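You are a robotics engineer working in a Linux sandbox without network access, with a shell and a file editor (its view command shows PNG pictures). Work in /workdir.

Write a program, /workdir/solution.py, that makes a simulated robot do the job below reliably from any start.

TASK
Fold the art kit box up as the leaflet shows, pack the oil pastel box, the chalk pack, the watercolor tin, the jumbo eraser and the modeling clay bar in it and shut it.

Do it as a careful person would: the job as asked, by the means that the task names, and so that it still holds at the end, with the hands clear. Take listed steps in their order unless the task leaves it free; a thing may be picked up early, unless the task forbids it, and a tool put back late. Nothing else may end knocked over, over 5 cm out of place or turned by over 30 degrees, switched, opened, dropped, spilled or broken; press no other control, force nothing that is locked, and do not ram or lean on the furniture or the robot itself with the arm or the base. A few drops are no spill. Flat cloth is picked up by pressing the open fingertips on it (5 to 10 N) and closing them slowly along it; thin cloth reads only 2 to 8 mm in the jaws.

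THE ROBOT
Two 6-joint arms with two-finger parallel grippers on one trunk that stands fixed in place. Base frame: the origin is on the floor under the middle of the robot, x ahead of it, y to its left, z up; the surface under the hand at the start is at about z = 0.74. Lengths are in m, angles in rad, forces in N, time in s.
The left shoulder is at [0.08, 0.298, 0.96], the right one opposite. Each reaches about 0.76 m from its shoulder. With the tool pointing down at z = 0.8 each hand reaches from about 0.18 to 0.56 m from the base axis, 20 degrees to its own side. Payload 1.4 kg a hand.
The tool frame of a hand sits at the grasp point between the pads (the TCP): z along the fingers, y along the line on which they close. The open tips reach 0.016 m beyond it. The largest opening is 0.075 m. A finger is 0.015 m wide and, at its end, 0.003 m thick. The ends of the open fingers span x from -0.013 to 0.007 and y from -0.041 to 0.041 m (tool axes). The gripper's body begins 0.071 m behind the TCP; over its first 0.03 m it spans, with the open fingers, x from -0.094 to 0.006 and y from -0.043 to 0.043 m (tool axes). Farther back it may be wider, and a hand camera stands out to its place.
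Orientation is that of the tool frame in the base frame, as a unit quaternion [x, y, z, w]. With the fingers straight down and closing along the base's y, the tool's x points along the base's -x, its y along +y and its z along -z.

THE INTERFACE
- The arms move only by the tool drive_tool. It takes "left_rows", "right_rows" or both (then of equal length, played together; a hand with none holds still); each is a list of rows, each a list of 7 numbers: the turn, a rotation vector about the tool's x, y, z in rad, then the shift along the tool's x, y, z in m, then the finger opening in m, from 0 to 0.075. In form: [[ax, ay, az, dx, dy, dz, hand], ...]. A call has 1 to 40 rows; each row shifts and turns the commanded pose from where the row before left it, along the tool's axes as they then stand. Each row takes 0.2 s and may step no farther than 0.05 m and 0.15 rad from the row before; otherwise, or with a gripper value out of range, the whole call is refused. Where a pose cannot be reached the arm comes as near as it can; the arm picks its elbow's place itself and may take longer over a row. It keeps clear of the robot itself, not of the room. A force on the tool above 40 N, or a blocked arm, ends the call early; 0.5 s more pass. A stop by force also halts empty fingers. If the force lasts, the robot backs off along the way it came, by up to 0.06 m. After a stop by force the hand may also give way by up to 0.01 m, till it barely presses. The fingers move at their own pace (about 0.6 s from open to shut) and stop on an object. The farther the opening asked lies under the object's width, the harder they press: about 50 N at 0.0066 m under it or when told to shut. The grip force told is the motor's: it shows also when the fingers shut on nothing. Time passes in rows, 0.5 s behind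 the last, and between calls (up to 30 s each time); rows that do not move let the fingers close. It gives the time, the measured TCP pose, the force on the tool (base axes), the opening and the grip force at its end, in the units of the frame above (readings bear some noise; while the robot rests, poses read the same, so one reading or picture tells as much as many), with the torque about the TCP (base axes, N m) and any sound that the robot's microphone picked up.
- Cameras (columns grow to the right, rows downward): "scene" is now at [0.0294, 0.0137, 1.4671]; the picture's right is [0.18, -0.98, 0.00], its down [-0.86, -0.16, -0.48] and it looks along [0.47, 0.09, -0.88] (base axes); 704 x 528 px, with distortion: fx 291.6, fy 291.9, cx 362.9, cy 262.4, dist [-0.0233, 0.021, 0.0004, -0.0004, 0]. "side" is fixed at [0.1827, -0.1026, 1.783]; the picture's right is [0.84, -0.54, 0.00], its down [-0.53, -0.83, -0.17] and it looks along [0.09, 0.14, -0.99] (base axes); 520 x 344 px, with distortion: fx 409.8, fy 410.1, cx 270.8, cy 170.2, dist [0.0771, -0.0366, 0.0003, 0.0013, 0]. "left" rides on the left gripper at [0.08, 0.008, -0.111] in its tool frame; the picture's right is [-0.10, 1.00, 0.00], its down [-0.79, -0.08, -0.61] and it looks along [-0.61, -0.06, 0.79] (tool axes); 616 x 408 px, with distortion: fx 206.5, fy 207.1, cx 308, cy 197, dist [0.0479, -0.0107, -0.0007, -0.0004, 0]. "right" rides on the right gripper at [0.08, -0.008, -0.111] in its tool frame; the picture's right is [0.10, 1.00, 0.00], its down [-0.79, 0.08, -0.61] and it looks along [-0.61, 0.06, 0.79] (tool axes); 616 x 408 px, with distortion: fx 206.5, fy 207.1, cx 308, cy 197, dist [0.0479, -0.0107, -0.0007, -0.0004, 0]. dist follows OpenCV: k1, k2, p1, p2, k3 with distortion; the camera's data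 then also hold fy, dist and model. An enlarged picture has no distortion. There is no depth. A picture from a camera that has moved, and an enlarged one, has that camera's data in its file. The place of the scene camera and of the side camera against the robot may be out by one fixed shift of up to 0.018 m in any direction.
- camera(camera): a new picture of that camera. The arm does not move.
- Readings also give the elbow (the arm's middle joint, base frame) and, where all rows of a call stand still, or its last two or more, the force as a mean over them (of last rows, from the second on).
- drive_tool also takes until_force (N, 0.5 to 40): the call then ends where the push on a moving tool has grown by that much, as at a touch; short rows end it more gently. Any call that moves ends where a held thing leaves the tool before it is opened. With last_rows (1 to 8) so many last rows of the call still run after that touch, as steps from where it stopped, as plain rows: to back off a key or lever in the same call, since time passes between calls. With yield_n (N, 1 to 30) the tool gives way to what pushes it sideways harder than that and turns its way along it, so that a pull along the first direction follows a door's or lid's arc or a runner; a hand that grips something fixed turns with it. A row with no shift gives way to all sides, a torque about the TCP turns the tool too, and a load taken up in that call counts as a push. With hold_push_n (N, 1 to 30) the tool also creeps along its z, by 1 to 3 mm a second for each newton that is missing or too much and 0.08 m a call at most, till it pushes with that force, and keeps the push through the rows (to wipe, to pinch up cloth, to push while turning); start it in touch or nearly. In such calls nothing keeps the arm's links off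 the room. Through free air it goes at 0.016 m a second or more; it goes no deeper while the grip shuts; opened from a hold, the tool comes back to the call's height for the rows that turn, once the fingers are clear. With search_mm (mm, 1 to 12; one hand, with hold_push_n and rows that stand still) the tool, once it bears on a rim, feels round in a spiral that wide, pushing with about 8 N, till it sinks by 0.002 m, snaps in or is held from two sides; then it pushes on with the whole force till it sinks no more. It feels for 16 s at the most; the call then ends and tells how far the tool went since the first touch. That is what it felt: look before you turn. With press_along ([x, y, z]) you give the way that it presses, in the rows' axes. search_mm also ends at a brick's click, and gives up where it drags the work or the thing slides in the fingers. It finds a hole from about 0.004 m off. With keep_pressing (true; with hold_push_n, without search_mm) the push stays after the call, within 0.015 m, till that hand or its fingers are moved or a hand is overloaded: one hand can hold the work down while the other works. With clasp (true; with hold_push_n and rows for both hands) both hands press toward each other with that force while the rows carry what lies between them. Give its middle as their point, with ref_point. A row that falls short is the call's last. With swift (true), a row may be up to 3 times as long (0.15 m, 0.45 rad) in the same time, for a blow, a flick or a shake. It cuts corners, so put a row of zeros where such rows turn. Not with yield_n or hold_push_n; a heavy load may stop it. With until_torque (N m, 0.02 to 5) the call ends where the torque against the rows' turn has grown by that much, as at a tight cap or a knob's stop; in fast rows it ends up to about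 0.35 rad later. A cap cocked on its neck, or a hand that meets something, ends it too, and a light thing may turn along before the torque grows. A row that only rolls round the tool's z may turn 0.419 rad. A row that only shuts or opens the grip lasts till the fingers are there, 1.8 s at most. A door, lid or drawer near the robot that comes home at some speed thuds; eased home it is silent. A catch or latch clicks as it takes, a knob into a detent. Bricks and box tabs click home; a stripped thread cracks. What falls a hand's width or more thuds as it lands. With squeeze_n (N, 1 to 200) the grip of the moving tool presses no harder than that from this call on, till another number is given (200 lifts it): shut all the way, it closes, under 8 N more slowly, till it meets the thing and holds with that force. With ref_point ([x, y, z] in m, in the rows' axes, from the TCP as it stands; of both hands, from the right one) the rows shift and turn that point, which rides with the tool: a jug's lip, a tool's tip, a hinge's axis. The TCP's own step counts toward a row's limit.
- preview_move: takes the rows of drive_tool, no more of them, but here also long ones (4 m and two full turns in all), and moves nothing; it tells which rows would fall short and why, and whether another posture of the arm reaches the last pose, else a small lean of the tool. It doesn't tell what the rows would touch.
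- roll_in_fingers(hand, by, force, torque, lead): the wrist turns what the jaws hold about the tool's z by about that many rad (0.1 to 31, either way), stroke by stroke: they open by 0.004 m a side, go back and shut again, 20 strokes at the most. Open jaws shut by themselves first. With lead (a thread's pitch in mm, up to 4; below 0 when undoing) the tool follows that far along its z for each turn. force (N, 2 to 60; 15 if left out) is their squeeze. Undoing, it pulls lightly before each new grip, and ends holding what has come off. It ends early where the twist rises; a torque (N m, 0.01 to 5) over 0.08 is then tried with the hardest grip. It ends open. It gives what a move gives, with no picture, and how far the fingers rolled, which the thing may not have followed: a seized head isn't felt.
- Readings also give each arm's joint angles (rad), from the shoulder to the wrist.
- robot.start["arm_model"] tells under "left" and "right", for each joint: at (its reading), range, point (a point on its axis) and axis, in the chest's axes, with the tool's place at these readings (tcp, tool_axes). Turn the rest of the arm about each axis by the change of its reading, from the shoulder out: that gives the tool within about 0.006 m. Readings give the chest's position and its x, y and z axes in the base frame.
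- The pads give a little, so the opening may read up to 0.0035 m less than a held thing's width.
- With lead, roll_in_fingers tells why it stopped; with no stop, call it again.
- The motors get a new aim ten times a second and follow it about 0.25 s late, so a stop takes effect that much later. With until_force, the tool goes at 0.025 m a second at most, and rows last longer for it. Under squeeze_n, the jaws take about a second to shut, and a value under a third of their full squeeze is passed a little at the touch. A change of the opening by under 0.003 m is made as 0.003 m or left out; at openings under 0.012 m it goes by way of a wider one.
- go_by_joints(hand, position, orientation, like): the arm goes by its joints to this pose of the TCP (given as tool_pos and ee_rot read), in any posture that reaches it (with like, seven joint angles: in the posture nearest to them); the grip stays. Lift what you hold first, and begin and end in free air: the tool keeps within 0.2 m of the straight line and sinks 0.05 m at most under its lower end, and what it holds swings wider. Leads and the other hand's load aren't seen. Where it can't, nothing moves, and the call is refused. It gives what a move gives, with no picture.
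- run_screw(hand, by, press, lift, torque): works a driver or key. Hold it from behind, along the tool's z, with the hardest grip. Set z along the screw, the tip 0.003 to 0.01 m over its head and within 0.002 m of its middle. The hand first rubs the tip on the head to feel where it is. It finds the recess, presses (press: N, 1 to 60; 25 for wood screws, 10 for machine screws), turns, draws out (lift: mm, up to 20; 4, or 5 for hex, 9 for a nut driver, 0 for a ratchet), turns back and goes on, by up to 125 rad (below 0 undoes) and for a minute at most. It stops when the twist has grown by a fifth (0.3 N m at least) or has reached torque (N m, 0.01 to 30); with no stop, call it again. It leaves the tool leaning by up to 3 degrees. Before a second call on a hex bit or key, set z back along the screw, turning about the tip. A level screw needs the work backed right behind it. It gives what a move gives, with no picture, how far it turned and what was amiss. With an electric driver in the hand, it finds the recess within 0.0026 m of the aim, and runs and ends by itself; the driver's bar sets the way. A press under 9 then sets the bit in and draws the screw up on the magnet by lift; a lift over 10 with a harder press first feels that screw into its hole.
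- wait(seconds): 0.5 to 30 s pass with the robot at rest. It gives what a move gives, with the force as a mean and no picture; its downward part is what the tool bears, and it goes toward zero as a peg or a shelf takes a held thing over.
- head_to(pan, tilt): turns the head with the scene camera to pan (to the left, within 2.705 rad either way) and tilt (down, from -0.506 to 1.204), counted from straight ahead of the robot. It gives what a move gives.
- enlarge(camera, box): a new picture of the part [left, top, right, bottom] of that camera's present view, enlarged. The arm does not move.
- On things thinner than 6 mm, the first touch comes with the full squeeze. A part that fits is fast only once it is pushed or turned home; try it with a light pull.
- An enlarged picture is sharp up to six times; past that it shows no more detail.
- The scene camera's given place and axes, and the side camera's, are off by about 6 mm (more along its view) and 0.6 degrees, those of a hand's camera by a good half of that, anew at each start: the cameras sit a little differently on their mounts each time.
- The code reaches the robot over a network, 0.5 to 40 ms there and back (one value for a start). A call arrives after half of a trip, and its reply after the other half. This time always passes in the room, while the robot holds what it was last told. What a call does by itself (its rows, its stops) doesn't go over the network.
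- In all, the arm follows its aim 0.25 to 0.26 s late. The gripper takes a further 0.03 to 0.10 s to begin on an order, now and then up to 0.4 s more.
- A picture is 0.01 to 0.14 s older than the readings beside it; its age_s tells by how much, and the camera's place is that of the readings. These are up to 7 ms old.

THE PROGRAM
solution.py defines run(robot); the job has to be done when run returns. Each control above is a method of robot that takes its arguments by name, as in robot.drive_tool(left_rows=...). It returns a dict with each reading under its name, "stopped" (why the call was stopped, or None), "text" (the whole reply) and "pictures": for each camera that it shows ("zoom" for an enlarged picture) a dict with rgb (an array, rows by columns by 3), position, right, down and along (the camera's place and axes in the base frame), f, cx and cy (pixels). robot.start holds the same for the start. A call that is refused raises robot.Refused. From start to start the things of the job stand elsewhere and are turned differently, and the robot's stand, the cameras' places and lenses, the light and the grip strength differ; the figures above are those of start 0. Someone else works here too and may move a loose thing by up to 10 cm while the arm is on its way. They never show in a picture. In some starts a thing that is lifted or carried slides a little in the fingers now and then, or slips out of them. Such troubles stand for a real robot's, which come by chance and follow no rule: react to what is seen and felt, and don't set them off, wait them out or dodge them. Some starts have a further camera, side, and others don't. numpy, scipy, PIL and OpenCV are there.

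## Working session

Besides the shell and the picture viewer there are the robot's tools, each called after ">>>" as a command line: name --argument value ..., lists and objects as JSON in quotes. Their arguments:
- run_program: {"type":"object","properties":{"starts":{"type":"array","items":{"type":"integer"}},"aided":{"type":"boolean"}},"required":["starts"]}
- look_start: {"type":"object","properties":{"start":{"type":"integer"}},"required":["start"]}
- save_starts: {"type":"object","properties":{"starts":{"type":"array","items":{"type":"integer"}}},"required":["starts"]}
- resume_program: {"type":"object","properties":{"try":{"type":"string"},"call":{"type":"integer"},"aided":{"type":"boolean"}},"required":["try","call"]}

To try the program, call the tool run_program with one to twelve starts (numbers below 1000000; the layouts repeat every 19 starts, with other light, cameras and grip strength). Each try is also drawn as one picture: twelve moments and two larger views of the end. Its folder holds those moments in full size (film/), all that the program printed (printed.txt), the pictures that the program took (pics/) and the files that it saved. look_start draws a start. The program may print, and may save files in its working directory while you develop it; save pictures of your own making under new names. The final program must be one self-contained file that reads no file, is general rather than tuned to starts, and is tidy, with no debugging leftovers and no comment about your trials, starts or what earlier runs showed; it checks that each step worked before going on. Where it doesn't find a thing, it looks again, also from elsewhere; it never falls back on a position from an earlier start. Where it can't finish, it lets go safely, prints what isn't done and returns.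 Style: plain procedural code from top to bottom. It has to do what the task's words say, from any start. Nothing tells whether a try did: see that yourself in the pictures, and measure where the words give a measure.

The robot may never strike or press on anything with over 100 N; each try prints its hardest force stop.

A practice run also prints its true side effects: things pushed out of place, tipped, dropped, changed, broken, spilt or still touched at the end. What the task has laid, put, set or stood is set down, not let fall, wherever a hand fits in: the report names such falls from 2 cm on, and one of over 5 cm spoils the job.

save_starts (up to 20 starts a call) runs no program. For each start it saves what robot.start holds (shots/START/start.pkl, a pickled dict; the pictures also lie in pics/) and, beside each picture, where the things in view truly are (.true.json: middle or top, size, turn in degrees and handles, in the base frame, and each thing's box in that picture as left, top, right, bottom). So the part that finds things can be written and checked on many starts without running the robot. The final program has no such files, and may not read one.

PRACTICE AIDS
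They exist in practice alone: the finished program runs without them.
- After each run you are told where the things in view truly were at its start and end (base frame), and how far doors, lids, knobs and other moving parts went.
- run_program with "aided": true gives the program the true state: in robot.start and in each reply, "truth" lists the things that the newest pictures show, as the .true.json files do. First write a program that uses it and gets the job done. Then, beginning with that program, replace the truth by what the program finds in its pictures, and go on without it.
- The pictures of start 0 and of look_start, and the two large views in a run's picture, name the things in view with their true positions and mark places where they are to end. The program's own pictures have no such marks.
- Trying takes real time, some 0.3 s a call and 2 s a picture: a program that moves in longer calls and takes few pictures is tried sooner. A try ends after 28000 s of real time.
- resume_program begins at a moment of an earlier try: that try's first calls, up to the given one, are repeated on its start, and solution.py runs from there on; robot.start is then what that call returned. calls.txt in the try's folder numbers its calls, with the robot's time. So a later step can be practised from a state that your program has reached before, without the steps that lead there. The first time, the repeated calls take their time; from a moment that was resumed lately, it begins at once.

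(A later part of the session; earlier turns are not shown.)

>>> run_program --starts '[0,1,2,3,5,7,8,11,13,14,16,17]' --aided true

```text
start 0: the program ran to its end; ended at 110 s after 73 calls; force stops 0; side effects: none; picture: runs/103_start0/film.png
truly, at the start (base frame, m): art kit box middle [0.408, -0.028, 0.741], turned 144.0 degrees; oil pastel box middle [0.496, 0.301, 0.754], turned -76.0 degrees; art kit box inside top [0.407, -0.03, 0.743], turned 144.0 degrees; chalk pack middle [0.417, 0.297, 0.755], turned -80.0 degrees; watercolor tin middle [0.348, 0.271, 0.753], turned -76.0 degrees; jumbo eraser middle [0.283, 0.27, 0.754], turned -80.0 degrees; modeling clay bar middle [0.229, 0.246, 0.755], turned -76.0 degrees; art kit box right side middle [0.296, 0.052, 0.741], turned to 0.0 degrees (shut 90.0, open 0.0); art kit box right back ear middle [0.228, -0.044, 0.741], turned to 0.0 degrees (shut 90.0, open 0.0); art kit box back wall middle [0.34, -0.125, 0.741], turned to -0.0 degrees (shut 90.0, open 0.0); art kit box right front ear middle [0.364, 0.148, 0.741], turned to -0.0 degrees (shut 90.0, open 0.0); supplies mat middle [0.367, 0.281, 0.742], turned -78.0 degrees; art kit box right lid wing middle [0.168, -0.145, 0.741], turned to 0.0 degrees (shut 90.0, open 0.0); art kit box front wall middle [0.477, 0.068, 0.741], turned to -0.0 degrees (shut 90.0, open 0.0); art kit box lid middle [0.274, -0.216, 0.741], turned to 0.0 degrees (shut 90.0, open 0.0); art kit box wall top middle [0.494, 0.092, 0.741], turned to -0.0 degrees (shut 90.0, open 0.0)
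truly, at the end (base frame, m): art kit box middle [0.408, -0.028, 0.741], turned 144.0 degrees; oil pastel box middle [0.496, 0.301, 0.754], turned -76.0 degrees; art kit box inside top [0.407, -0.03, 0.743], turned 144.0 degrees; chalk pack middle [0.417, 0.297, 0.755], turned -80.0 degrees; watercolor tin middle [0.348, 0.271, 0.753], turned -76.0 degrees; jumbo eraser middle [0.283, 0.27, 0.754], turned -80.0 degrees; modeling clay bar middle [0.229, 0.246, 0.755], turned -76.0 degrees; supplies mat middle [0.367, 0.281, 0.742], turned -78.0 degrees; art kit box right front ear middle [0.364, 0.148, 0.741], turned to -0.0 degrees (shut 90.0, open 0.0); art kit box left lid wing middle [0.376, -0.294, 0.741], turned to 0.0 degrees (shut 90.0, open 0.0); art kit box lid flap middle [0.211, -0.305, 0.741], turned to 0.0 degrees (shut 90.0, open 0.0); art kit box right side middle [0.296, 0.052, 0.741], turned to 0.0 degrees (shut 90.0, open 0.0); art kit box inner wall middle [0.511, 0.116, 0.741], turned to -0.0 degrees (shut 90.0, open 0.0); art kit box wall top middle [0.494, 0.092, 0.741], turned to -0.0 degrees (shut 90.0, open 0.0); art kit box front wall middle [0.477, 0.068, 0.741], turned to -0.0 degrees (shut 90.0, open 0.0); art kit box lid middle [0.274, -0.216, 0.741], turned to 0.0 degrees (shut 90.0, open 0.0)
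truly, parts that move: art kit box right side turns from 90 (shut) to 0 (open) degrees: 0 at the start, 0 to 0 on the way, 0 at the end; art kit box right back ear turns from 90 (shut) to 0 (open) degrees: 0 at the start, 0 to 0 on the way, 0 at the end; art kit box back wall turns from 90 (shut) to 0 (open) degrees: -0 at the start, -0 to -0 on the way, -0 at the end; art kit box right front ear turns from 90 (shut) to 0 (open) degrees: -0 at the start, -0 to -0 on the way, -0 at the end; art kit box right lid wing turns from 90 (shut) to 0 (open) degrees: 0 at the start, 0 to 0 on the way, 0 at the end; art kit box front wall turns from 90 (shut) to 0 (open) degrees: -0 at the start, -0 to -0 on the way, -0 at the end; art kit box lid turns from 90 (shut) to 0 (open) degrees: 0 at the start, 0 to 0 on the way, 0 at the end; art kit box wall top turns from 90 (shut) to 0 (open) degrees: -0 at the start, -0 to -0 on the way, -0 at the end

start 1: the program ran to its end; ended at 115 s after 75 calls; force stops 0; side effects: none; picture: runs/103_start1/film.png
truly, at the start (base frame, m): art kit box middle [0.348, -0.221, 0.741], turned -163.0 degrees; oil pastel box middle [0.513, 0.103, 0.754], turned -99.0 degrees; art kit box inside top [0.349, -0.223, 0.743], turned -163.0 degrees; chalk pack middle [0.439, 0.131, 0.755], turned -103.0 degrees; watercolor tin middle [0.365, 0.133, 0.753], turned -99.0 degrees; jumbo eraser middle [0.305, 0.157, 0.754], turned -103.0 degrees; modeling clay bar middle [0.246, 0.157, 0.755], turned -99.0 degrees; art kit box front wall middle [0.313, -0.109, 0.741], turned to -0.0 degrees (shut 90.0, open 0.0); art kit box wall top middle [0.304, -0.08, 0.741], turned to -0.0 degrees (shut 90.0, open 0.0); art kit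 box inner wall middle [0.295, -0.052, 0.741], turned to -0.0 degrees (shut 90.0, open 0.0); art kit box right front ear middle [0.181, -0.151, 0.741], turned to -0.0 degrees (shut 90.0, open 0.0); art kit box left front ear middle [0.445, -0.068, 0.741], turned to -0.0 degrees (shut 90.0, open 0.0); art kit box right side middle [0.217, -0.263, 0.741], turned to 0.0 degrees (shut 90.0, open 0.0); art kit box left side middle [0.48, -0.18, 0.741], turned to 0.0 degrees (shut 90.0, open 0.0); art kit box back wall middle [0.384, -0.334, 0.741], turned to -0.0 degrees (shut 90.0, open 0.0); art kit box right back ear middle [0.252, -0.375, 0.741], turned to 0.0 degrees (shut 90.0, open 0.0)
truly, at the end (base frame, m): art kit box middle [0.348, -0.221, 0.741], turned -163.0 degrees; oil pastel box middle [0.513, 0.103, 0.754], turned -99.0 degrees; art kit box inside top [0.349, -0.223, 0.743], turned -163.0 degrees; chalk pack middle [0.439, 0.131, 0.755], turned -103.0 degrees; watercolor tin middle [0.365, 0.133, 0.753], turned -99.0 degrees; jumbo eraser middle [0.305, 0.157, 0.754], turned -103.0 degrees; modeling clay bar middle [0.246, 0.157, 0.755], turned -99.0 degrees; art kit box right lid wing middle [0.297, -0.484, 0.741], turned to 0.0 degrees (shut 90.0, open 0.0); art kit box lid middle [0.418, -0.442, 0.741], turned to 0.0 degrees (shut 90.0, open 0.0); art kit box lid flap middle [0.45, -0.546, 0.741], turned to 0.0 degrees (shut 90.0, open 0.0); art kit box right back ear middle [0.252, -0.375, 0.741], turned to 0.0 degrees (shut 90.0, open 0.0); supplies mat middle [0.387, 0.135, 0.742], turned -101.0 degrees; art kit box back wall middle [0.384, -0.334, 0.741], turned to -0.0 degrees (shut 90.0, open 0.0); art kit box left lid wing middle [0.541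, -0.407, 0.741], turned to 0.0 degrees (shut 90.0, open 0.0); art kit box right side middle [0.217, -0.263, 0.741], turned to 0.0 degrees (shut 90.0, open 0.0); art kit box left back ear middle [0.515, -0.292, 0.741], turned to 0.0 degrees (shut 90.0, open 0.0)
truly, parts that move: art kit box front wall turns from 90 (shut) to 0 (open) degrees: -0 at the start, -0 to -0 on the way, -0 at the end; art kit box wall top turns from 90 (shut) to 0 (open) degrees: -0 at the start, -0 to -0 on the way, -0 at the end; art kit box inner wall turns from 90 (shut) to 0 (open) degrees: -0 at the start, -0 to -0 on the way, -0 at the end; art kit box right front ear turns from 90 (shut) to 0 (open) degrees: -0 at the start, -0 to -0 on the way, -0 at the end; art kit box left front ear turns from 90 (shut) to 0 (open) degrees: -0 at the start, -0 to -0 on the way, -0 at the end; art kit box right side turns from 90 (shut) to 0 (open) degrees: 0 at the start, 0 to 0 on the way, 0 at the end; art kit box left side turns from 90 (shut) to 0 (open) degrees: 0 at the start, 0 to 0 on the way, 0 at the end; art kit box back wall turns from 90 (shut) to 0 (open) degrees: -0 at the start, -0 to -0 on the way, -0 at the end

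start 2: the program ran to its end; ended at 109 s after 73 calls; force stops 0; side effects: none; picture: runs/103_start2/film.png
truly, at the start (base frame, m): art kit box middle [0.451, -0.14, 0.741], turned 152.0 degrees; oil pastel box middle [0.543, 0.159, 0.754], turned -87.0 degrees; art kit box inside top [0.45, -0.142, 0.743], turned 152.0 degrees; chalk pack middle [0.465, 0.17, 0.755], turned -91.0 degrees; watercolor tin middle [0.392, 0.156, 0.753], turned -87.0 degrees; jumbo eraser middle [0.328, 0.167, 0.754], turned -91.0 degrees; modeling clay bar middle [0.27, 0.154, 0.755], turned -87.0 degrees; art kit box right side middle [0.329, -0.076, 0.741], turned to 0.0 degrees (shut 90.0, open 0.0); art kit box right back ear middle [0.274, -0.18, 0.741], turned to 0.0 degrees (shut 90.0, open 0.0); art kit box right front ear middle [0.384, 0.028, 0.741], turned to -0.0 degrees (shut 90.0, open 0.0); art kit box back wall middle [0.396, -0.245, 0.741], turned to -0.0 degrees (shut 90.0, open 0.0); art kit box right lid wing middle [0.228, -0.288, 0.741], turned to 0.0 degrees (shut 90.0, open 0.0); art kit box front wall middle [0.506, -0.036, 0.741], turned to -0.0 degrees (shut 90.0, open 0.0); supplies mat middle [0.413, 0.163, 0.742], turned -89.0 degrees; art kit box wall top middle [0.52, -0.009, 0.741], turned to -0.0 degrees (shut 90.0, open 0.0); art kit box lid middle [0.343, -0.345, 0.741], turned to 0.0 degrees (shut 90.0, open 0.0)
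truly, at the end (base frame, m): art kit box middle [0.451, -0.14, 0.741], turned 152.0 degrees; oil pastel box middle [0.543, 0.159, 0.754], turned -87.0 degrees; art kit box inside top [0.45, -0.142, 0.743], turned 152.0 degrees; chalk pack middle [0.465, 0.17, 0.755], turned -91.0 degrees; watercolor tin middle [0.392, 0.156, 0.753], turned -87.0 degrees; jumbo eraser middle [0.328, 0.167, 0.754], turned -91.0 degrees; modeling clay bar middle [0.27, 0.154, 0.755], turned -87.0 degrees; art kit box lid flap middle [0.292, -0.441, 0.741], turned to 0.0 degrees (shut 90.0, open 0.0); art kit box left lid wing middle [0.454, -0.408, 0.741], turned to 0.0 degrees (shut 90.0, open 0.0); art kit box lid middle [0.343, -0.345, 0.741], turned to 0.0 degrees (shut 90.0, open 0.0); supplies mat middle [0.413, 0.163, 0.742], turned -89.0 degrees; art kit box right lid wing middle [0.228, -0.288, 0.741], turned to 0.0 degrees (shut 90.0, open 0.0); art kit box back wall middle [0.396, -0.245, 0.741], turned to -0.0 degrees (shut 90.0, open 0.0); art kit box left back ear middle [0.518, -0.309, 0.741], turned to 0.0 degrees (shut 90.0, open 0.0); art kit box right front ear middle [0.384, 0.028, 0.741], turned to -0.0 degrees (shut 90.0, open 0.0); art kit box right back ear middle [0.274, -0.18, 0.741], turned to 0.0 degrees (shut 90.0, open 0.0)
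truly, parts that move: art kit box right side turns from 90 (shut) to 0 (open) degrees: 0 at the start, 0 to 0 on the way, 0 at the end; art kit box right back ear turns from 90 (shut) to 0 (open) degrees: 0 at the start, 0 to 0 on the way, 0 at the end; art kit box right front ear turns from 90 (shut) to 0 (open) degrees: -0 at the start, -0 to -0 on the way, -0 at the end; art kit box back wall turns from 90 (shut) to 0 (open) degrees: -0 at the start, -0 to -0 on the way, -0 at the end; art kit box right lid wing turns from 90 (shut) to 0 (open) degrees: 0 at the start, 0 to 0 on the way, 0 at the end; art kit box front wall turns from 90 (shut) to 0 (open) degrees: -0 at the start, -0 to -0 on the way, -0 at the end; art kit box wall top turns from 90 (shut) to 0 (open) degrees: -0 at the start, -0 to -0 on the way, -0 at the end; art kit box lid turns from 90 (shut) to 0 (open) degrees: 0 at the start, 0 to 0 on the way, 0 at the end

start 3: the program ran to its end; ended at 116 s after 73 calls; force stops 0; side effects: none; picture: runs/103_start3/film.png
truly, at the start (base frame, m): art kit box middle [0.478, -0.107, 0.741], turned 166.0 degrees; oil pastel box middle [0.364, 0.246, 0.754], turned 126.0 degrees; art kit box inside top [0.478, -0.109, 0.743], turned 166.0 degrees; chalk pack middle [0.435, 0.279, 0.755], turned 122.0 degrees; watercolor tin middle [0.489, 0.33, 0.753], turned 126.0 degrees; jumbo eraser middle [0.549, 0.356, 0.754], turned 122.0 degrees; modeling clay bar middle [0.59, 0.398, 0.755], turned 126.0 degrees; art kit box right side middle [0.344, -0.074, 0.741], turned to 0.0 degrees (shut 90.0, open 0.0); art kit box right front ear middle [0.372, 0.04, 0.741], turned to -0.0 degrees (shut 90.0, open 0.0); art kit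 box right back ear middle [0.316, -0.188, 0.741], turned to 0.0 degrees (shut 90.0, open 0.0); supplies mat middle [0.475, 0.313, 0.742], turned 124.0 degrees; art kit box front wall middle [0.506, 0.008, 0.741], turned to -0.0 degrees (shut 90.0, open 0.0); art kit box back wall middle [0.45, -0.222, 0.741], turned to -0.0 degrees (shut 90.0, open 0.0); art kit box right lid wing middle [0.298, -0.305, 0.741], turned to 0.0 degrees (shut 90.0, open 0.0); art kit box wall top middle [0.513, 0.037, 0.741], turned to -0.0 degrees (shut 90.0, open 0.0); art kit box inner wall middle [0.52, 0.065, 0.741], turned to -0.0 degrees (shut 90.0, open 0.0)
truly, at the end (base frame, m): art kit box middle [0.478, -0.107, 0.741], turned 166.0 degrees; oil pastel box middle [0.364, 0.246, 0.754], turned 126.0 degrees; art kit box inside top [0.478, -0.109, 0.743], turned 166.0 degrees; chalk pack middle [0.435, 0.279, 0.755], turned 122.0 degrees; watercolor tin middle [0.489, 0.33, 0.753], turned 126.0 degrees; jumbo eraser middle [0.549, 0.356, 0.754], turned 122.0 degrees; modeling clay bar middle [0.59, 0.398, 0.755], turned 126.0 degrees; art kit box lid flap middle [0.397, -0.437, 0.741], turned to 0.0 degrees (shut 90.0, open 0.0); supplies mat middle [0.475, 0.313, 0.742], turned 124.0 degrees; art kit box lid middle [0.423, -0.332, 0.741], turned to 0.0 degrees (shut 90.0, open 0.0); art kit box right lid wing middle [0.298, -0.305, 0.741], turned to 0.0 degrees (shut 90.0, open 0.0); art kit box left lid wing middle [0.547, -0.365, 0.741], turned to 0.0 degrees (shut 90.0, open 0.0); art kit box right front ear middle [0.372, 0.04, 0.741], turned to -0.0 degrees (shut 90.0, open 0.0); art kit box inner wall middle [0.52, 0.065, 0.741], turned to -0.0 degrees (shut 90.0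, open 0.0); art kit box wall top middle [0.513, 0.037, 0.741], turned to -0.0 degrees (shut 90.0, open 0.0); art kit box back wall middle [0.45, -0.222, 0.741], turned to -0.0 degrees (shut 90.0, open 0.0)
truly, parts that move: art kit box right side turns from 90 (shut) to 0 (open) degrees: 0 at the start, 0 to 0 on the way, 0 at the end; art kit box right front ear turns from 90 (shut) to 0 (open) degrees: -0 at the start, -0 to -0 on the way, -0 at the end; art kit box right back ear turns from 90 (shut) to 0 (open) degrees: 0 at the start, 0 to 0 on the way, 0 at the end; art kit box front wall turns from 90 (shut) to 0 (open) degrees: -0 at the start, -0 to -0 on the way, -0 at the end; art kit box back wall turns from 90 (shut) to 0 (open) degrees: -0 at the start, -0 to -0 on the way, -0 at the end; art kit box right lid wing turns from 90 (shut) to 0 (open) degrees: 0 at the start, 0 to 0 on the way, 0 at the end; art kit box wall top turns from 90 (shut) to 0 (open) degrees: -0 at the start, -0 to -0 on the way, -0 at the end; art kit box inner wall turns from 90 (shut) to 0 (open) degrees: -0 at the start, -0 to -0 on the way, -0 at the end

start 5: the program ran to its end; ended at 115 s after 73 calls; force stops 0; side effects: none; picture: runs/103_start5/film.png
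truly, at the start (base frame, m): art kit box middle [0.388, -0.118, 0.741], turned -166.0 degrees; oil pastel box middle [0.542, 0.198, 0.754], turned -78.0 degrees; art kit box inside top [0.388, -0.12, 0.743], turned -166.0 degrees; chalk pack middle [0.463, 0.196, 0.755], turned -82.0 degrees; watercolor tin middle [0.393, 0.171, 0.753], turned -78.0 degrees; jumbo eraser middle [0.328, 0.172, 0.754], turned -82.0 degrees; modeling clay bar middle [0.273, 0.15, 0.755], turned -78.0 degrees; art kit box right front ear middle [0.225, -0.038, 0.741], turned to -0.0 degrees (shut 90.0, open 0.0); art kit box right side middle [0.254, -0.152, 0.741], turned to 0.0 degrees (shut 90.0, open 0.0); art kit box front wall middle [0.359, -0.004, 0.741], turned to -0.0 degrees (shut 90.0, open 0.0); art kit box wall top middle [0.351, 0.025, 0.741], turned to -0.0 degrees (shut 90.0, open 0.0); art kit box inner wall middle [0.344, 0.054, 0.741], turned to -0.0 degrees (shut 90.0, open 0.0); art kit box right back ear middle [0.283, -0.266, 0.741], turned to 0.0 degrees (shut 90.0, open 0.0); supplies mat middle [0.413, 0.181, 0.742], turned -80.0 degrees; art kit box back wall middle [0.417, -0.233, 0.741], turned to -0.0 degrees (shut 90.0, open 0.0); art kit box left front ear middle [0.493, 0.029, 0.741], turned to -0.0 degrees (shut 90.0, open 0.0)
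truly, at the end (base frame, m): art kit box middle [0.388, -0.118, 0.741], turned -166.0 degrees; oil pastel box middle [0.542, 0.198, 0.754], turned -78.0 degrees; art kit box inside top [0.388, -0.12, 0.743], turned -166.0 degrees; chalk pack middle [0.463, 0.196, 0.755], turned -82.0 degrees; watercolor tin middle [0.393, 0.171, 0.753], turned -78.0 degrees; jumbo eraser middle [0.328, 0.172, 0.754], turned -82.0 degrees; modeling clay bar middle [0.273, 0.15, 0.755], turned -78.0 degrees; art kit box right lid wing middle [0.322, -0.377, 0.741], turned to 0.0 degrees (shut 90.0, open 0.0); supplies mat middle [0.413, 0.181, 0.742], turned -80.0 degrees; art kit box lid flap middle [0.471, -0.448, 0.741], turned to 0.0 degrees (shut 90.0, open 0.0); art kit box lid middle [0.445, -0.343, 0.741], turned to 0.0 degrees (shut 90.0, open 0.0); art kit box right back ear middle [0.283, -0.266, 0.741], turned to 0.0 degrees (shut 90.0, open 0.0); art kit box inner wall middle [0.344, 0.054, 0.741], turned to -0.0 degrees (shut 90.0, open 0.0); art kit box wall top middle [0.351, 0.025, 0.741], turned to -0.0 degrees (shut 90.0, open 0.0); art kit box back wall middle [0.417, -0.233, 0.741], turned to -0.0 degrees (shut 90.0, open 0.0); art kit box left lid wing middle [0.569, -0.315, 0.741], turned to 0.0 degrees (shut 90.0, open 0.0)
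truly, parts that move: art kit box right front ear turns from 90 (shut) to 0 (open) degrees: -0 at the start, -0 to -0 on the way, -0 at the end; art kit box right side turns from 90 (shut) to 0 (open) degrees: 0 at the start, 0 to 0 on the way, 0 at the end; art kit box front wall turns from 90 (shut) to 0 (open) degrees: -0 at the start, -0 to -0 on the way, -0 at the end; art kit box wall top turns from 90 (shut) to 0 (open) degrees: -0 at the start, -0 to -0 on the way, -0 at the end; art kit box inner wall turns from 90 (shut) to 0 (open) degrees: -0 at the start, -0 to -0 on the way, -0 at the end; art kit box right back ear turns from 90 (shut) to 0 (open) degrees: 0 at the start, 0 to 0 on the way, 0 at the end; art kit box back wall turns from 90 (shut) to 0 (open) degrees: -0 at the start, -0 to -0 on the way, -0 at the end; art kit box left front ear turns from 90 (shut) to 0 (open) degrees: -0 at the start, -0 to -0 on the way, -0 at the end

start 7: the program ran to its end; ended at 107 s after 73 calls; force stops 0; side effects: none; picture: runs/103_start7/film.png
truly, at the start (base frame, m): art kit box middle [0.371, -0.05, 0.741], turned -178.0 degrees; oil pastel box middle [0.512, 0.25, 0.754], turned -88.0 degrees; art kit box inside top [0.371, -0.052, 0.743], turned -178.0 degrees; chalk pack middle [0.434, 0.262, 0.755], turned -92.0 degrees; watercolor tin middle [0.361, 0.25, 0.753], turned -88.0 degrees; jumbo eraser middle [0.297, 0.263, 0.754], turned -92.0 degrees; modeling clay bar middle [0.239, 0.251, 0.755], turned -88.0 degrees; art kit box right side middle [0.232, -0.054, 0.741], turned to 0.0 degrees (shut 90.0, open 0.0); art kit box right front ear middle [0.229, 0.063, 0.741], turned to -0.0 degrees (shut 90.0,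 open 0.0); art kit box front wall middle [0.367, 0.068, 0.741], turned to -0.0 degrees (shut 90.0, open 0.0); art kit box wall top middle [0.366, 0.098, 0.741], turned to -0.0 degrees (shut 90.0, open 0.0); art kit box inner wall middle [0.365, 0.127, 0.741], turned to -0.0 degrees (shut 90.0, open 0.0); art kit box right back ear middle [0.236, -0.172, 0.741], turned to 0.0 degrees (shut 90.0, open 0.0); art kit box back wall middle [0.374, -0.168, 0.741], turned to -0.0 degrees (shut 90.0, open 0.0); supplies mat middle [0.382, 0.256, 0.742], turned -90.0 degrees; art kit box left front ear middle [0.505, 0.072, 0.741], turned to -0.0 degrees (shut 90.0, open 0.0)
truly, at the end (base frame, m): art kit box middle [0.371, -0.05, 0.741], turned -178.0 degrees; oil pastel box middle [0.512, 0.25, 0.754], turned -88.0 degrees; art kit box inside top [0.371, -0.052, 0.743], turned -178.0 degrees; chalk pack middle [0.434, 0.262, 0.755], turned -92.0 degrees; watercolor tin middle [0.361, 0.25, 0.753], turned -88.0 degrees; jumbo eraser middle [0.297, 0.263, 0.754], turned -92.0 degrees; modeling clay bar middle [0.239, 0.251, 0.755], turned -88.0 degrees; supplies mat middle [0.382, 0.256, 0.742], turned -90.0 degrees; art kit box lid flap middle [0.381, -0.39, 0.741], turned to 0.0 degrees (shut 90.0, open 0.0); art kit box inner wall middle [0.365, 0.127, 0.741], turned to -0.0 degrees (shut 90.0, open 0.0); art kit box wall top middle [0.366, 0.098, 0.741], turned to -0.0 degrees (shut 90.0, open 0.0); art kit box front wall middle [0.367, 0.068, 0.741], turned to -0.0 degrees (shut 90.0, open 0.0); art kit box right lid wing middle [0.25, -0.288, 0.741], turned to 0.0 degrees (shut 90.0, open 0.0); art kit box lid middle [0.378, -0.281, 0.741], turned to 0.0 degrees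 (shut 90.0, open 0.0); art kit box right front ear middle [0.229, 0.063, 0.741], turned to -0.0 degrees (shut 90.0, open 0.0); art kit box left front ear middle [0.505, 0.072, 0.741], turned to -0.0 degrees (shut 90.0, open 0.0)
truly, parts that move: art kit box right side turns from 90 (shut) to 0 (open) degrees: 0 at the start, 0 to 0 on the way, 0 at the end; art kit box right front ear turns from 90 (shut) to 0 (open) degrees: -0 at the start, -0 to -0 on the way, -0 at the end; art kit box front wall turns from 90 (shut) to 0 (open) degrees: -0 at the start, -0 to -0 on the way, -0 at the end; art kit box wall top turns from 90 (shut) to 0 (open) degrees: -0 at the start, -0 to -0 on the way, -0 at the end; art kit box inner wall turns from 90 (shut) to 0 (open) degrees: -0 at the start, -0 to -0 on the way, -0 at the end; art kit box right back ear turns from 90 (shut) to 0 (open) degrees: 0 at the start, 0 to 0 on the way, 0 at the end; art kit box back wall turns from 90 (shut) to 0 (open) degrees: -0 at the start, -0 to -0 on the way, -0 at the end; art kit box left front ear turns from 90 (shut) to 0 (open) degrees: -0 at the start, -0 to -0 on the way, -0 at the end

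start 8: the program ran to its end; ended at 111 s after 73 calls; force stops 0; side effects: none; picture: runs/103_start8/film.png
truly, at the start (base frame, m): art kit box middle [0.413, -0.118, 0.741], turned 170.0 degrees; oil pastel box middle [0.568, 0.261, 0.754], turned -78.0 degrees; art kit box inside top [0.412, -0.119, 0.743], turned 170.0 degrees; chalk pack middle [0.489, 0.26, 0.755], turned -82.0 degrees; watercolor tin middle [0.419, 0.236, 0.753], turned -78.0 degrees; jumbo eraser middle [0.354, 0.237, 0.754], turned -82.0 degrees; modeling clay bar middle [0.299, 0.215, 0.755], turned -78.0 degrees; art kit box right side middle [0.276, -0.094, 0.741], turned to 0.0 degrees (shut 90.0, open 0.0); art kit box right front ear middle [0.297, 0.022, 0.741], turned to -0.0 degrees (shut 90.0, open 0.0); supplies mat middle [0.439, 0.245, 0.742], turned -80.0 degrees; art kit box right back ear middle [0.257, -0.21, 0.741], turned to 0.0 degrees (shut 90.0, open 0.0); art kit box front wall middle [0.433, -0.001, 0.741], turned to -0.0 degrees (shut 90.0, open 0.0); art kit box wall top middle [0.438, 0.028, 0.741], turned to -0.0 degrees (shut 90.0, open 0.0); art kit box back wall middle [0.392, -0.234, 0.741], turned to -0.0 degrees (shut 90.0, open 0.0); art kit box inner wall middle [0.443, 0.057, 0.741], turned to -0.0 degrees (shut 90.0, open 0.0); art kit box right lid wing middle [0.247, -0.327, 0.741], turned to 0.0 degrees (shut 90.0, open 0.0)
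truly, at the end (base frame, m): art kit box middle [0.413, -0.118, 0.741], turned 170.0 degrees; oil pastel box middle [0.568, 0.261, 0.754], turned -78.0 degrees; art kit box inside top [0.412, -0.119, 0.743], turned 170.0 degrees; chalk pack middle [0.489, 0.26, 0.755], turned -82.0 degrees; watercolor tin middle [0.419, 0.236, 0.753], turned -78.0 degrees; jumbo eraser middle [0.354, 0.237, 0.754], turned -82.0 degrees; modeling clay bar middle [0.299, 0.215, 0.755], turned -78.0 degrees; art kit box lid flap middle [0.355, -0.453, 0.741], turned to 0.0 degrees (shut 90.0, open 0.0); supplies mat middle [0.439, 0.245, 0.742], turned -80.0 degrees; art kit box lid middle [0.373, -0.346, 0.741], turned to 0.0 degrees (shut 90.0, open 0.0); art kit box right lid wing middle [0.247, -0.327, 0.741], turned to 0.0 degrees (shut 90.0, open 0.0); art kit box left lid wing middle [0.499, -0.371, 0.741], turned to 0.0 degrees (shut 90.0, open 0.0); art kit box inner wall middle [0.443, 0.057, 0.741], turned to -0.0 degrees (shut 90.0, open 0.0); art kit box back wall middle [0.392, -0.234, 0.741], turned to -0.0 degrees (shut 90.0, open 0.0); art kit box right front ear middle [0.297, 0.022, 0.741], turned to -0.0 degrees (shut 90.0, open 0.0); art kit box wall top middle [0.438, 0.028, 0.741], turned to -0.0 degrees (shut 90.0, open 0.0)
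truly, parts that move: art kit box right side turns from 90 (shut) to 0 (open) degrees: 0 at the start, 0 to 0 on the way, 0 at the end; art kit box right front ear turns from 90 (shut) to 0 (open) degrees: -0 at the start, -0 to -0 on the way, -0 at the end; art kit box right back ear turns from 90 (shut) to 0 (open) degrees: 0 at the start, 0 to 0 on the way, 0 at the end; art kit box front wall turns from 90 (shut) to 0 (open) degrees: -0 at the start, -0 to -0 on the way, -0 at the end; art kit box wall top turns from 90 (shut) to 0 (open) degrees: -0 at the start, -0 to -0 on the way, -0 at the end; art kit box back wall turns from 90 (shut) to 0 (open) degrees: -0 at the start, -0 to -0 on the way, -0 at the end; art kit box inner wall turns from 90 (shut) to 0 (open) degrees: -0 at the start, -0 to -0 on the way, -0 at the end; art kit box right lid wing turns from 90 (shut) to 0 (open) degrees: 0 at the start, 0 to 0 on the way, 0 at the end

start 11: the program ran to its end; ended at 205 s after 136 calls; force stops 0; side effects: none; picture: runs/103_start11/film.png
truly, at the start (base frame, m): art kit box middle [0.391, -0.215, 0.741], turned 170.0 degrees; oil pastel box middle [0.242, 0.159, 0.754], turned 88.0 degrees; art kit box inside top [0.391, -0.216, 0.743], turned 170.0 degrees; chalk pack middle [0.319, 0.141, 0.755], turned 84.0 degrees; watercolor tin middle [0.392, 0.148, 0.753], turned 88.0 degrees; jumbo eraser middle [0.455, 0.131, 0.754], turned 84.0 degrees; modeling clay bar middle [0.514, 0.139, 0.755], turned 88.0 degrees; supplies mat middle [0.371, 0.143, 0.742], turned 86.0 degrees; art kit box right front ear middle [0.276, -0.075, 0.741], turned to -0.0 degrees (shut 90.0, open 0.0); art kit box front wall middle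 [0.412, -0.098, 0.741], turned to -0.0 degrees (shut 90.0, open 0.0); art kit box wall top middle [0.417, -0.069, 0.741], turned to -0.0 degrees (shut 90.0, open 0.0); art kit box inner wall middle [0.422, -0.04, 0.741], turned to -0.0 degrees (shut 90.0, open 0.0); art kit box right side middle [0.255, -0.19, 0.741], turned to 0.0 degrees (shut 90.0, open 0.0); art kit box left front ear middle [0.548, -0.123, 0.741], turned to -0.0 degrees (shut 90.0, open 0.0); art kit box right back ear middle [0.235, -0.306, 0.741], turned to 0.0 degrees (shut 90.0, open 0.0); art kit box back wall middle [0.371, -0.331, 0.741], turned to -0.0 degrees (shut 90.0, open 0.0)
truly, at the end (base frame, m): art kit box middle [0.391, -0.215, 0.741], turned 170.0 degrees; oil pastel box middle [0.242, 0.159, 0.754], turned 88.0 degrees; art kit box inside top [0.391, -0.216, 0.743], turned 170.0 degrees; chalk pack middle [0.319, 0.141, 0.755], turned 84.0 degrees; watercolor tin middle [0.392, 0.148, 0.753], turned 88.0 degrees; jumbo eraser middle [0.455, 0.131, 0.754], turned 84.0 degrees; modeling clay bar middle [0.514, 0.139, 0.755], turned 88.0 degrees; art kit box lid flap middle [0.332, -0.549, 0.741], turned to 0.0 degrees (shut 90.0, open 0.0); art kit box lid middle [0.351, -0.442, 0.741], turned to 0.0 degrees (shut 90.0, open 0.0); art kit box right lid wing middle [0.224, -0.423, 0.741], turned to 0.0 degrees (shut 90.0, open 0.0); art kit box left lid wing middle [0.476, -0.468, 0.741], turned to 0.0 degrees (shut 90.0, open 0.0); supplies mat middle [0.371, 0.143, 0.742], turned 86.0 degrees; art kit box back wall middle [0.371, -0.331, 0.741], turned to -0.0 degrees (shut 90.0, open 0.0); art kit box right back ear middle [0.235, -0.306, 0.741], turned to 0.0 degrees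 (shut 90.0, open 0.0); art kit box left back ear middle [0.507, -0.354, 0.741], turned to 0.0 degrees (shut 90.0, open 0.0); art kit box right side middle [0.255, -0.19, 0.741], turned to 0.0 degrees (shut 90.0, open 0.0)
truly, parts that move: art kit box right front ear turns from 90 (shut) to 0 (open) degrees: -0 at the start, -0 to -0 on the way, -0 at the end; art kit box front wall turns from 90 (shut) to 0 (open) degrees: -0 at the start, -0 to -0 on the way, -0 at the end; art kit box wall top turns from 90 (shut) to 0 (open) degrees: -0 at the start, -0 to -0 on the way, -0 at the end; art kit box inner wall turns from 90 (shut) to 0 (open) degrees: -0 at the start, -0 to -0 on the way, -0 at the end; art kit box right side turns from 90 (shut) to 0 (open) degrees: 0 at the start, 0 to 0 on the way, 0 at the end; art kit box left front ear turns from 90 (shut) to 0 (open) degrees: -0 at the start, -0 to -0 on the way, -0 at the end; art kit box right back ear turns from 90 (shut) to 0 (open) degrees: 0 at the start, 0 to 0 on the way, 0 at the end; art kit box back wall turns from 90 (shut) to 0 (open) degrees: -0 at the start, -0 to -0 on the way, -0 at the end

start 13: the program ran to its end; ended at 112 s after 73 calls; force stops 0; side effects: none; picture: runs/103_start13/film.png
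truly, at the start (base frame, m): art kit box middle [0.474, -0.145, 0.741], turned 158.0 degrees; oil pastel box middle [0.597, 0.165, 0.754], turned -96.0 degrees; art kit box inside top [0.474, -0.147, 0.743], turned 158.0 degrees; chalk pack middle [0.521, 0.188, 0.755], turned -100.0 degrees; watercolor tin middle [0.447, 0.186, 0.753], turned -96.0 degrees; jumbo eraser middle [0.386, 0.207, 0.754], turned -100.0 degrees; modeling clay bar middle [0.327, 0.203, 0.755], turned -96.0 degrees; art kit box right side middle [0.346, -0.094, 0.741], turned to 0.0 degrees (shut 90.0, open 0.0); art kit box right back ear middle [0.303, -0.204, 0.741], turned to 0.0 degrees (shut 90.0, open 0.0); art kit box right front ear middle [0.39, 0.015, 0.741], turned to -0.0 degrees (shut 90.0, open 0.0); art kit box right lid wing middle [0.269, -0.316, 0.741], turned to 0.0 degrees (shut 90.0, open 0.0); art kit box back wall middle [0.43, -0.255, 0.741], turned to -0.0 degrees (shut 90.0, open 0.0); art kit box front wall middle [0.518, -0.036, 0.741], turned to -0.0 degrees (shut 90.0, open 0.0); art kit box wall top middle [0.529, -0.008, 0.741], turned to -0.0 degrees (shut 90.0, open 0.0); art kit box inner wall middle [0.54, 0.019, 0.741], turned to -0.0 degrees (shut 90.0, open 0.0); art kit box lid middle [0.389, -0.36, 0.741], turned to 0.0 degrees (shut 90.0, open 0.0)
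truly, at the end (base frame, m): art kit box middle [0.474, -0.145, 0.741], turned 158.0 degrees; oil pastel box middle [0.597, 0.165, 0.754], turned -96.0 degrees; art kit box inside top [0.474, -0.147, 0.743], turned 158.0 degrees; chalk pack middle [0.521, 0.188, 0.755], turned -100.0 degrees; watercolor tin middle [0.447, 0.186, 0.753], turned -96.0 degrees; jumbo eraser middle [0.386, 0.207, 0.754], turned -100.0 degrees; modeling clay bar middle [0.327, 0.203, 0.755], turned -96.0 degrees; art kit box lid flap middle [0.348, -0.461, 0.741], turned to 0.0 degrees (shut 90.0, open 0.0); art kit box lid middle [0.389, -0.36, 0.741], turned to 0.0 degrees (shut 90.0, open 0.0); supplies mat middle [0.469, 0.189, 0.742], turned -98.0 degrees; art kit box left lid wing middle [0.506, -0.411, 0.741], turned to 0.0 degrees (shut 90.0, open 0.0); art kit box right lid wing middle [0.269, -0.316, 0.741], turned to 0.0 degrees (shut 90.0, open 0.0); art kit box back wall middle [0.43, -0.255, 0.741], turned to -0.0 degrees (shut 90.0, open 0.0); art kit box right front ear middle [0.39, 0.015, 0.741], turned to -0.0 degrees (shut 90.0, open 0.0); art kit box left back ear middle [0.559, -0.306, 0.741], turned to 0.0 degrees (shut 90.0, open 0.0); art kit box right back ear middle [0.303, -0.204, 0.741], turned to 0.0 degrees (shut 90.0, open 0.0)
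truly, parts that move: art kit box right side turns from 90 (shut) to 0 (open) degrees: 0 at the start, 0 to 0 on the way, 0 at the end; art kit box right back ear turns from 90 (shut) to 0 (open) degrees: 0 at the start, 0 to 0 on the way, 0 at the end; art kit box right front ear turns from 90 (shut) to 0 (open) degrees: -0 at the start, -0 to -0 on the way, -0 at the end; art kit box right lid wing turns from 90 (shut) to 0 (open) degrees: 0 at the start, 0 to 0 on the way, 0 at the end; art kit box back wall turns from 90 (shut) to 0 (open) degrees: -0 at the start, -0 to -0 on the way, -0 at the end; art kit box front wall turns from 90 (shut) to 0 (open) degrees: -0 at the start, -0 to -0 on the way, -0 at the end; art kit box wall top turns from 90 (shut) to 0 (open) degrees: -0 at the start, -0 to -0 on the way, -0 at the end; art kit box inner wall turns from 90 (shut) to 0 (open) degrees: -0 at the start, -0 to -0 on the way, -0 at the end

start 14: the program ran to its end; ended at 110 s after 73 calls; force stops 0; side effects: none; picture: runs/103_start14/film.png
truly, at the start (base frame, m): art kit box middle [0.419, -0.046, 0.741], turned 173.0 degrees; oil pastel box middle [0.624, 0.254, 0.754], turned -84.0 degrees; art kit box inside top [0.418, -0.048, 0.743], turned 173.0 degrees; chalk pack middle [0.546, 0.26, 0.755], turned -88.0 degrees; watercolor tin middle [0.474, 0.242, 0.753], turned -84.0 degrees; jumbo eraser middle [0.409, 0.25, 0.754], turned -88.0 degrees; modeling clay bar middle [0.352, 0.233, 0.755], turned -84.0 degrees; art kit box right side middle [0.282, -0.028, 0.741], turned to 0.0 degrees (shut 90.0, open 0.0); art kit box right back ear middle [0.267, -0.145, 0.741], turned to 0.0 degrees (shut 90.0, open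 0.0); art kit box right front ear middle [0.297, 0.088, 0.741], turned to -0.0 degrees (shut 90.0, open 0.0); art kit box back wall middle [0.403, -0.163, 0.741], turned to -0.0 degrees (shut 90.0, open 0.0); art kit box front wall middle [0.434, 0.071, 0.741], turned to -0.0 degrees (shut 90.0, open 0.0); art kit box right lid wing middle [0.262, -0.262, 0.741], turned to 0.0 degrees (shut 90.0, open 0.0); art kit box wall top middle [0.438, 0.101, 0.741], turned to -0.0 degrees (shut 90.0, open 0.0); art kit box inner wall middle [0.442, 0.13, 0.741], turned to -0.0 degrees (shut 90.0, open 0.0); supplies mat middle [0.494, 0.25, 0.742], turned -86.0 degrees
truly, at the end (base frame, m): art kit box middle [0.419, -0.046, 0.741], turned 173.0 degrees; oil pastel box middle [0.624, 0.254, 0.754], turned -84.0 degrees; art kit box inside top [0.418, -0.048, 0.743], turned 173.0 degrees; chalk pack middle [0.546, 0.26, 0.755], turned -88.0 degrees; watercolor tin middle [0.474, 0.242, 0.753], turned -84.0 degrees; jumbo eraser middle [0.409, 0.25, 0.754], turned -88.0 degrees; modeling clay bar middle [0.352, 0.233, 0.755], turned -84.0 degrees; art kit box lid flap middle [0.375, -0.383, 0.741], turned to 0.0 degrees (shut 90.0, open 0.0); supplies mat middle [0.494, 0.25, 0.742], turned -86.0 degrees; art kit box inner wall middle [0.442, 0.13, 0.741], turned to -0.0 degrees (shut 90.0, open 0.0); art kit box lid middle [0.389, -0.275, 0.741], turned to 0.0 degrees (shut 90.0, open 0.0); art kit box right front ear middle [0.297, 0.088, 0.741], turned to -0.0 degrees (shut 90.0, open 0.0); art kit box wall top middle [0.438, 0.101, 0.741], turned to -0.0 degrees (shut 90.0, open 0.0); art kit box right lid wing middle [0.262, -0.262, 0.741], turned to 0.0 degrees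 (shut 90.0, open 0.0); art kit box left lid wing middle [0.515, -0.295, 0.741], turned to 0.0 degrees (shut 90.0, open 0.0); art kit box front wall middle [0.434, 0.071, 0.741], turned to -0.0 degrees (shut 90.0, open 0.0)
truly, parts that move: art kit box right side turns from 90 (shut) to 0 (open) degrees: 0 at the start, 0 to 0 on the way, 0 at the end; art kit box right back ear turns from 90 (shut) to 0 (open) degrees: 0 at the start, 0 to 0 on the way, 0 at the end; art kit box right front ear turns from 90 (shut) to 0 (open) degrees: -0 at the start, -0 to -0 on the way, -0 at the end; art kit box back wall turns from 90 (shut) to 0 (open) degrees: -0 at the start, -0 to -0 on the way, -0 at the end; art kit box front wall turns from 90 (shut) to 0 (open) degrees: -0 at the start, -0 to -0 on the way, -0 at the end; art kit box right lid wing turns from 90 (shut) to 0 (open) degrees: 0 at the start, 0 to 0 on the way, 0 at the end; art kit box wall top turns from 90 (shut) to 0 (open) degrees: -0 at the start, -0 to -0 on the way, -0 at the end; art kit box inner wall turns from 90 (shut) to 0 (open) degrees: -0 at the start, -0 to -0 on the way, -0 at the end

start 16: the program ran to its end; ended at 110 s after 74 calls; force stops 0; side effects: none; picture: runs/103_start16/film.png
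truly, at the start (base frame, m): art kit box middle [0.346, -0.015, 0.741], turned 150.0 degrees; oil pastel box middle [0.509, 0.265, 0.754], turned -99.0 degrees; art kit box inside top [0.345, -0.016, 0.743], turned 150.0 degrees; chalk pack middle [0.435, 0.292, 0.755], turned -103.0 degrees; watercolor tin middle [0.361, 0.294, 0.753], turned -99.0 degrees; jumbo eraser middle [0.301, 0.318, 0.754], turned -103.0 degrees; modeling clay bar middle [0.242, 0.318, 0.755], turned -99.0 degrees; art kit box right side middle [0.226, 0.055, 0.741], turned to 0.0 degrees (shut 90.0, open 0.0); art kit box right front ear middle [0.286, 0.156, 0.741], turned to -0.0 degrees (shut 90.0, open 0.0); art kit box right back ear middle [0.167, -0.047, 0.741], turned to 0.0 degrees (shut 90.0, open 0.0); art kit box front wall middle [0.405, 0.087, 0.741], turned to -0.0 degrees (shut 90.0, open 0.0); art kit box wall top middle [0.42, 0.113, 0.741], turned to -0.0 degrees (shut 90.0, open 0.0); art kit box back wall middle [0.286, -0.117, 0.741], turned to -0.0 degrees (shut 90.0, open 0.0); art kit box inner wall middle [0.435, 0.138, 0.741], turned to -0.0 degrees (shut 90.0, open 0.0); supplies mat middle [0.383, 0.296, 0.742], turned -101.0 degrees; art kit box left side middle [0.465, -0.084, 0.741], turned to 0.0 degrees (shut 90.0, open 0.0)
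truly, at the end (base frame, m): art kit box middle [0.346, -0.015, 0.741], turned 150.0 degrees; oil pastel box middle [0.509, 0.265, 0.754], turned -99.0 degrees; art kit box inside top [0.345, -0.016, 0.743], turned 150.0 degrees; chalk pack middle [0.435, 0.292, 0.755], turned -103.0 degrees; watercolor tin middle [0.361, 0.294, 0.753], turned -99.0 degrees; jumbo eraser middle [0.301, 0.318, 0.754], turned -103.0 degrees; modeling clay bar middle [0.242, 0.318, 0.755], turned -99.0 degrees; supplies mat middle [0.383, 0.296, 0.742], turned -101.0 degrees; art kit box right front ear middle [0.286, 0.156, 0.741], turned to -0.0 degrees (shut 90.0, open 0.0); art kit box inner wall middle [0.435, 0.138, 0.741], turned to -0.0 degrees (shut 90.0, open 0.0); art kit box wall top middle [0.42, 0.113, 0.741], turned to -0.0 degrees (shut 90.0, open 0.0); art kit box left lid wing middle [0.338, -0.282, 0.741], turned to 0.0 degrees (shut 90.0, open 0.0); art kit box front wall middle [0.405, 0.087, 0.741], turned to -0.0 degrees (shut 90.0, open 0.0); art kit box lid flap middle [0.175, -0.308, 0.741], turned to 0.0 degrees (shut 90.0, open 0.0); art kit box right side middle [0.226, 0.055, 0.741], turned to 0.0 degrees (shut 90.0, open 0.0); art kit box lid middle [0.229, -0.215, 0.741], turned to -0.0 degrees (shut 90.0, open 0.0)
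truly, parts that move: art kit box right side turns from 90 (shut) to 0 (open) degrees: 0 at the start, 0 to 0 on the way, 0 at the end; art kit box right front ear turns from 90 (shut) to 0 (open) degrees: -0 at the start, -0 to -0 on the way, -0 at the end; art kit box right back ear turns from 90 (shut) to 0 (open) degrees: 0 at the start, 0 to 0 on the way, 0 at the end; art kit box front wall turns from 90 (shut) to 0 (open) degrees: -0 at the start, -0 to -0 on the way, -0 at the end; art kit box wall top turns from 90 (shut) to 0 (open) degrees: -0 at the start, -0 to -0 on the way, -0 at the end; art kit box back wall turns from 90 (shut) to 0 (open) degrees: -0 at the start, -0 to -0 on the way, -0 at the end; art kit box inner wall turns from 90 (shut) to 0 (open) degrees: -0 at the start, -0 to -0 on the way, -0 at the end; art kit box left side turns from 90 (shut) to 0 (open) degrees: 0 at the start, 0 to 0 on the way, 0 at the end

start 17: the program ran to its end; ended at 113 s after 73 calls; force stops 0; side effects: none; picture: runs/103_start17/film.png
truly, at the start (base frame, m): art kit box middle [0.382, -0.216, 0.741], turned 176.0 degrees; oil pastel box middle [0.557, 0.155, 0.754], turned -81.0 degrees; art kit box inside top [0.382, -0.218, 0.743], turned 176.0 degrees; chalk pack middle [0.478, 0.158, 0.755], turned -85.0 degrees; watercolor tin middle [0.407, 0.137, 0.753], turned -81.0 degrees; jumbo eraser middle [0.342, 0.142, 0.754], turned -85.0 degrees; modeling clay bar middle [0.286, 0.123, 0.755], turned -81.0 degrees; art kit box front wall middle [0.39, -0.098, 0.741], turned to -0.0 degrees (shut 90.0, open 0.0); art kit box wall top middle [0.391, -0.068, 0.741], turned to -0.0 degrees (shut 90.0, open 0.0); art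 kit box right side middle [0.244, -0.207, 0.741], turned to 0.0 degrees (shut 90.0, open 0.0); art kit box back wall middle [0.375, -0.334, 0.741], turned to -0.0 degrees (shut 90.0, open 0.0); art kit box left side middle [0.52, -0.225, 0.741], turned to 0.0 degrees (shut 90.0, open 0.0); art kit box inner wall middle [0.393, -0.039, 0.741], turned to -0.0 degrees (shut 90.0, open 0.0); art kit box right front ear middle [0.252, -0.09, 0.741], turned to -0.0 degrees (shut 90.0, open 0.0); art kit box left front ear middle [0.527, -0.107, 0.741], turned to -0.0 degrees (shut 90.0, open 0.0); art kit box right back ear middle [0.237, -0.325, 0.741], turned to 0.0 degrees (shut 90.0, open 0.0)
truly, at the end (base frame, m): art kit box middle [0.382, -0.216, 0.741], turned 176.0 degrees; oil pastel box middle [0.557, 0.155, 0.754], turned -81.0 degrees; art kit box inside top [0.382, -0.218, 0.743], turned 176.0 degrees; chalk pack middle [0.478, 0.158, 0.755], turned -85.0 degrees; watercolor tin middle [0.407, 0.137, 0.753], turned -81.0 degrees; jumbo eraser middle [0.342, 0.142, 0.754], turned -85.0 degrees; modeling clay bar middle [0.286, 0.123, 0.755], turned -81.0 degrees; art kit box lid flap middle [0.361, -0.555, 0.741], turned to 0.0 degrees (shut 90.0, open 0.0); art kit box lid middle [0.368, -0.447, 0.741], turned to 0.0 degrees (shut 90.0, open 0.0); art kit box right lid wing middle [0.24, -0.442, 0.741], turned to 0.0 degrees (shut 90.0, open 0.0); art kit box left lid wing middle [0.495, -0.458, 0.741], turned to 0.0 degrees (shut 90.0, open 0.0); art kit box back wall middle [0.375, -0.334, 0.741], turned to -0.0 degrees (shut 90.0, open 0.0); supplies mat middle [0.427, 0.146, 0.742], turned -83.0 degrees; art kit box right back ear middle [0.237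, -0.325, 0.741], turned to 0.0 degrees (shut 90.0, open 0.0); art kit box left back ear middle [0.513, -0.342, 0.741], turned to 0.0 degrees (shut 90.0, open 0.0); art kit box right side middle [0.244, -0.207, 0.741], turned to 0.0 degrees (shut 90.0, open 0.0)
truly, parts that move: art kit box front wall turns from 90 (shut) to 0 (open) degrees: -0 at the start, -0 to -0 on the way, -0 at the end; art kit box wall top turns from 90 (shut) to 0 (open) degrees: -0 at the start, -0 to -0 on the way, -0 at the end; art kit box right side turns from 90 (shut) to 0 (open) degrees: 0 at the start, 0 to 0 on the way, 0 at the end; art kit box back wall turns from 90 (shut) to 0 (open) degrees: -0 at the start, -0 to -0 on the way, -0 at the end; art kit box left side turns from 90 (shut) to 0 (open) degrees: 0 at the start, 0 to 0 on the way, 0 at the end; art kit box inner wall turns from 90 (shut) to 0 (open) degrees: -0 at the start, -0 to -0 on the way, -0 at the end; art kit box right front ear turns from 90 (shut) to 0 (open) degrees: -0 at the start, -0 to -0 on the way, -0 at the end; art kit box left front ear turns from 90 (shut) to 0 (open) degrees: -0 at the start, -0 to -0 on the way, -0 at the end
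```

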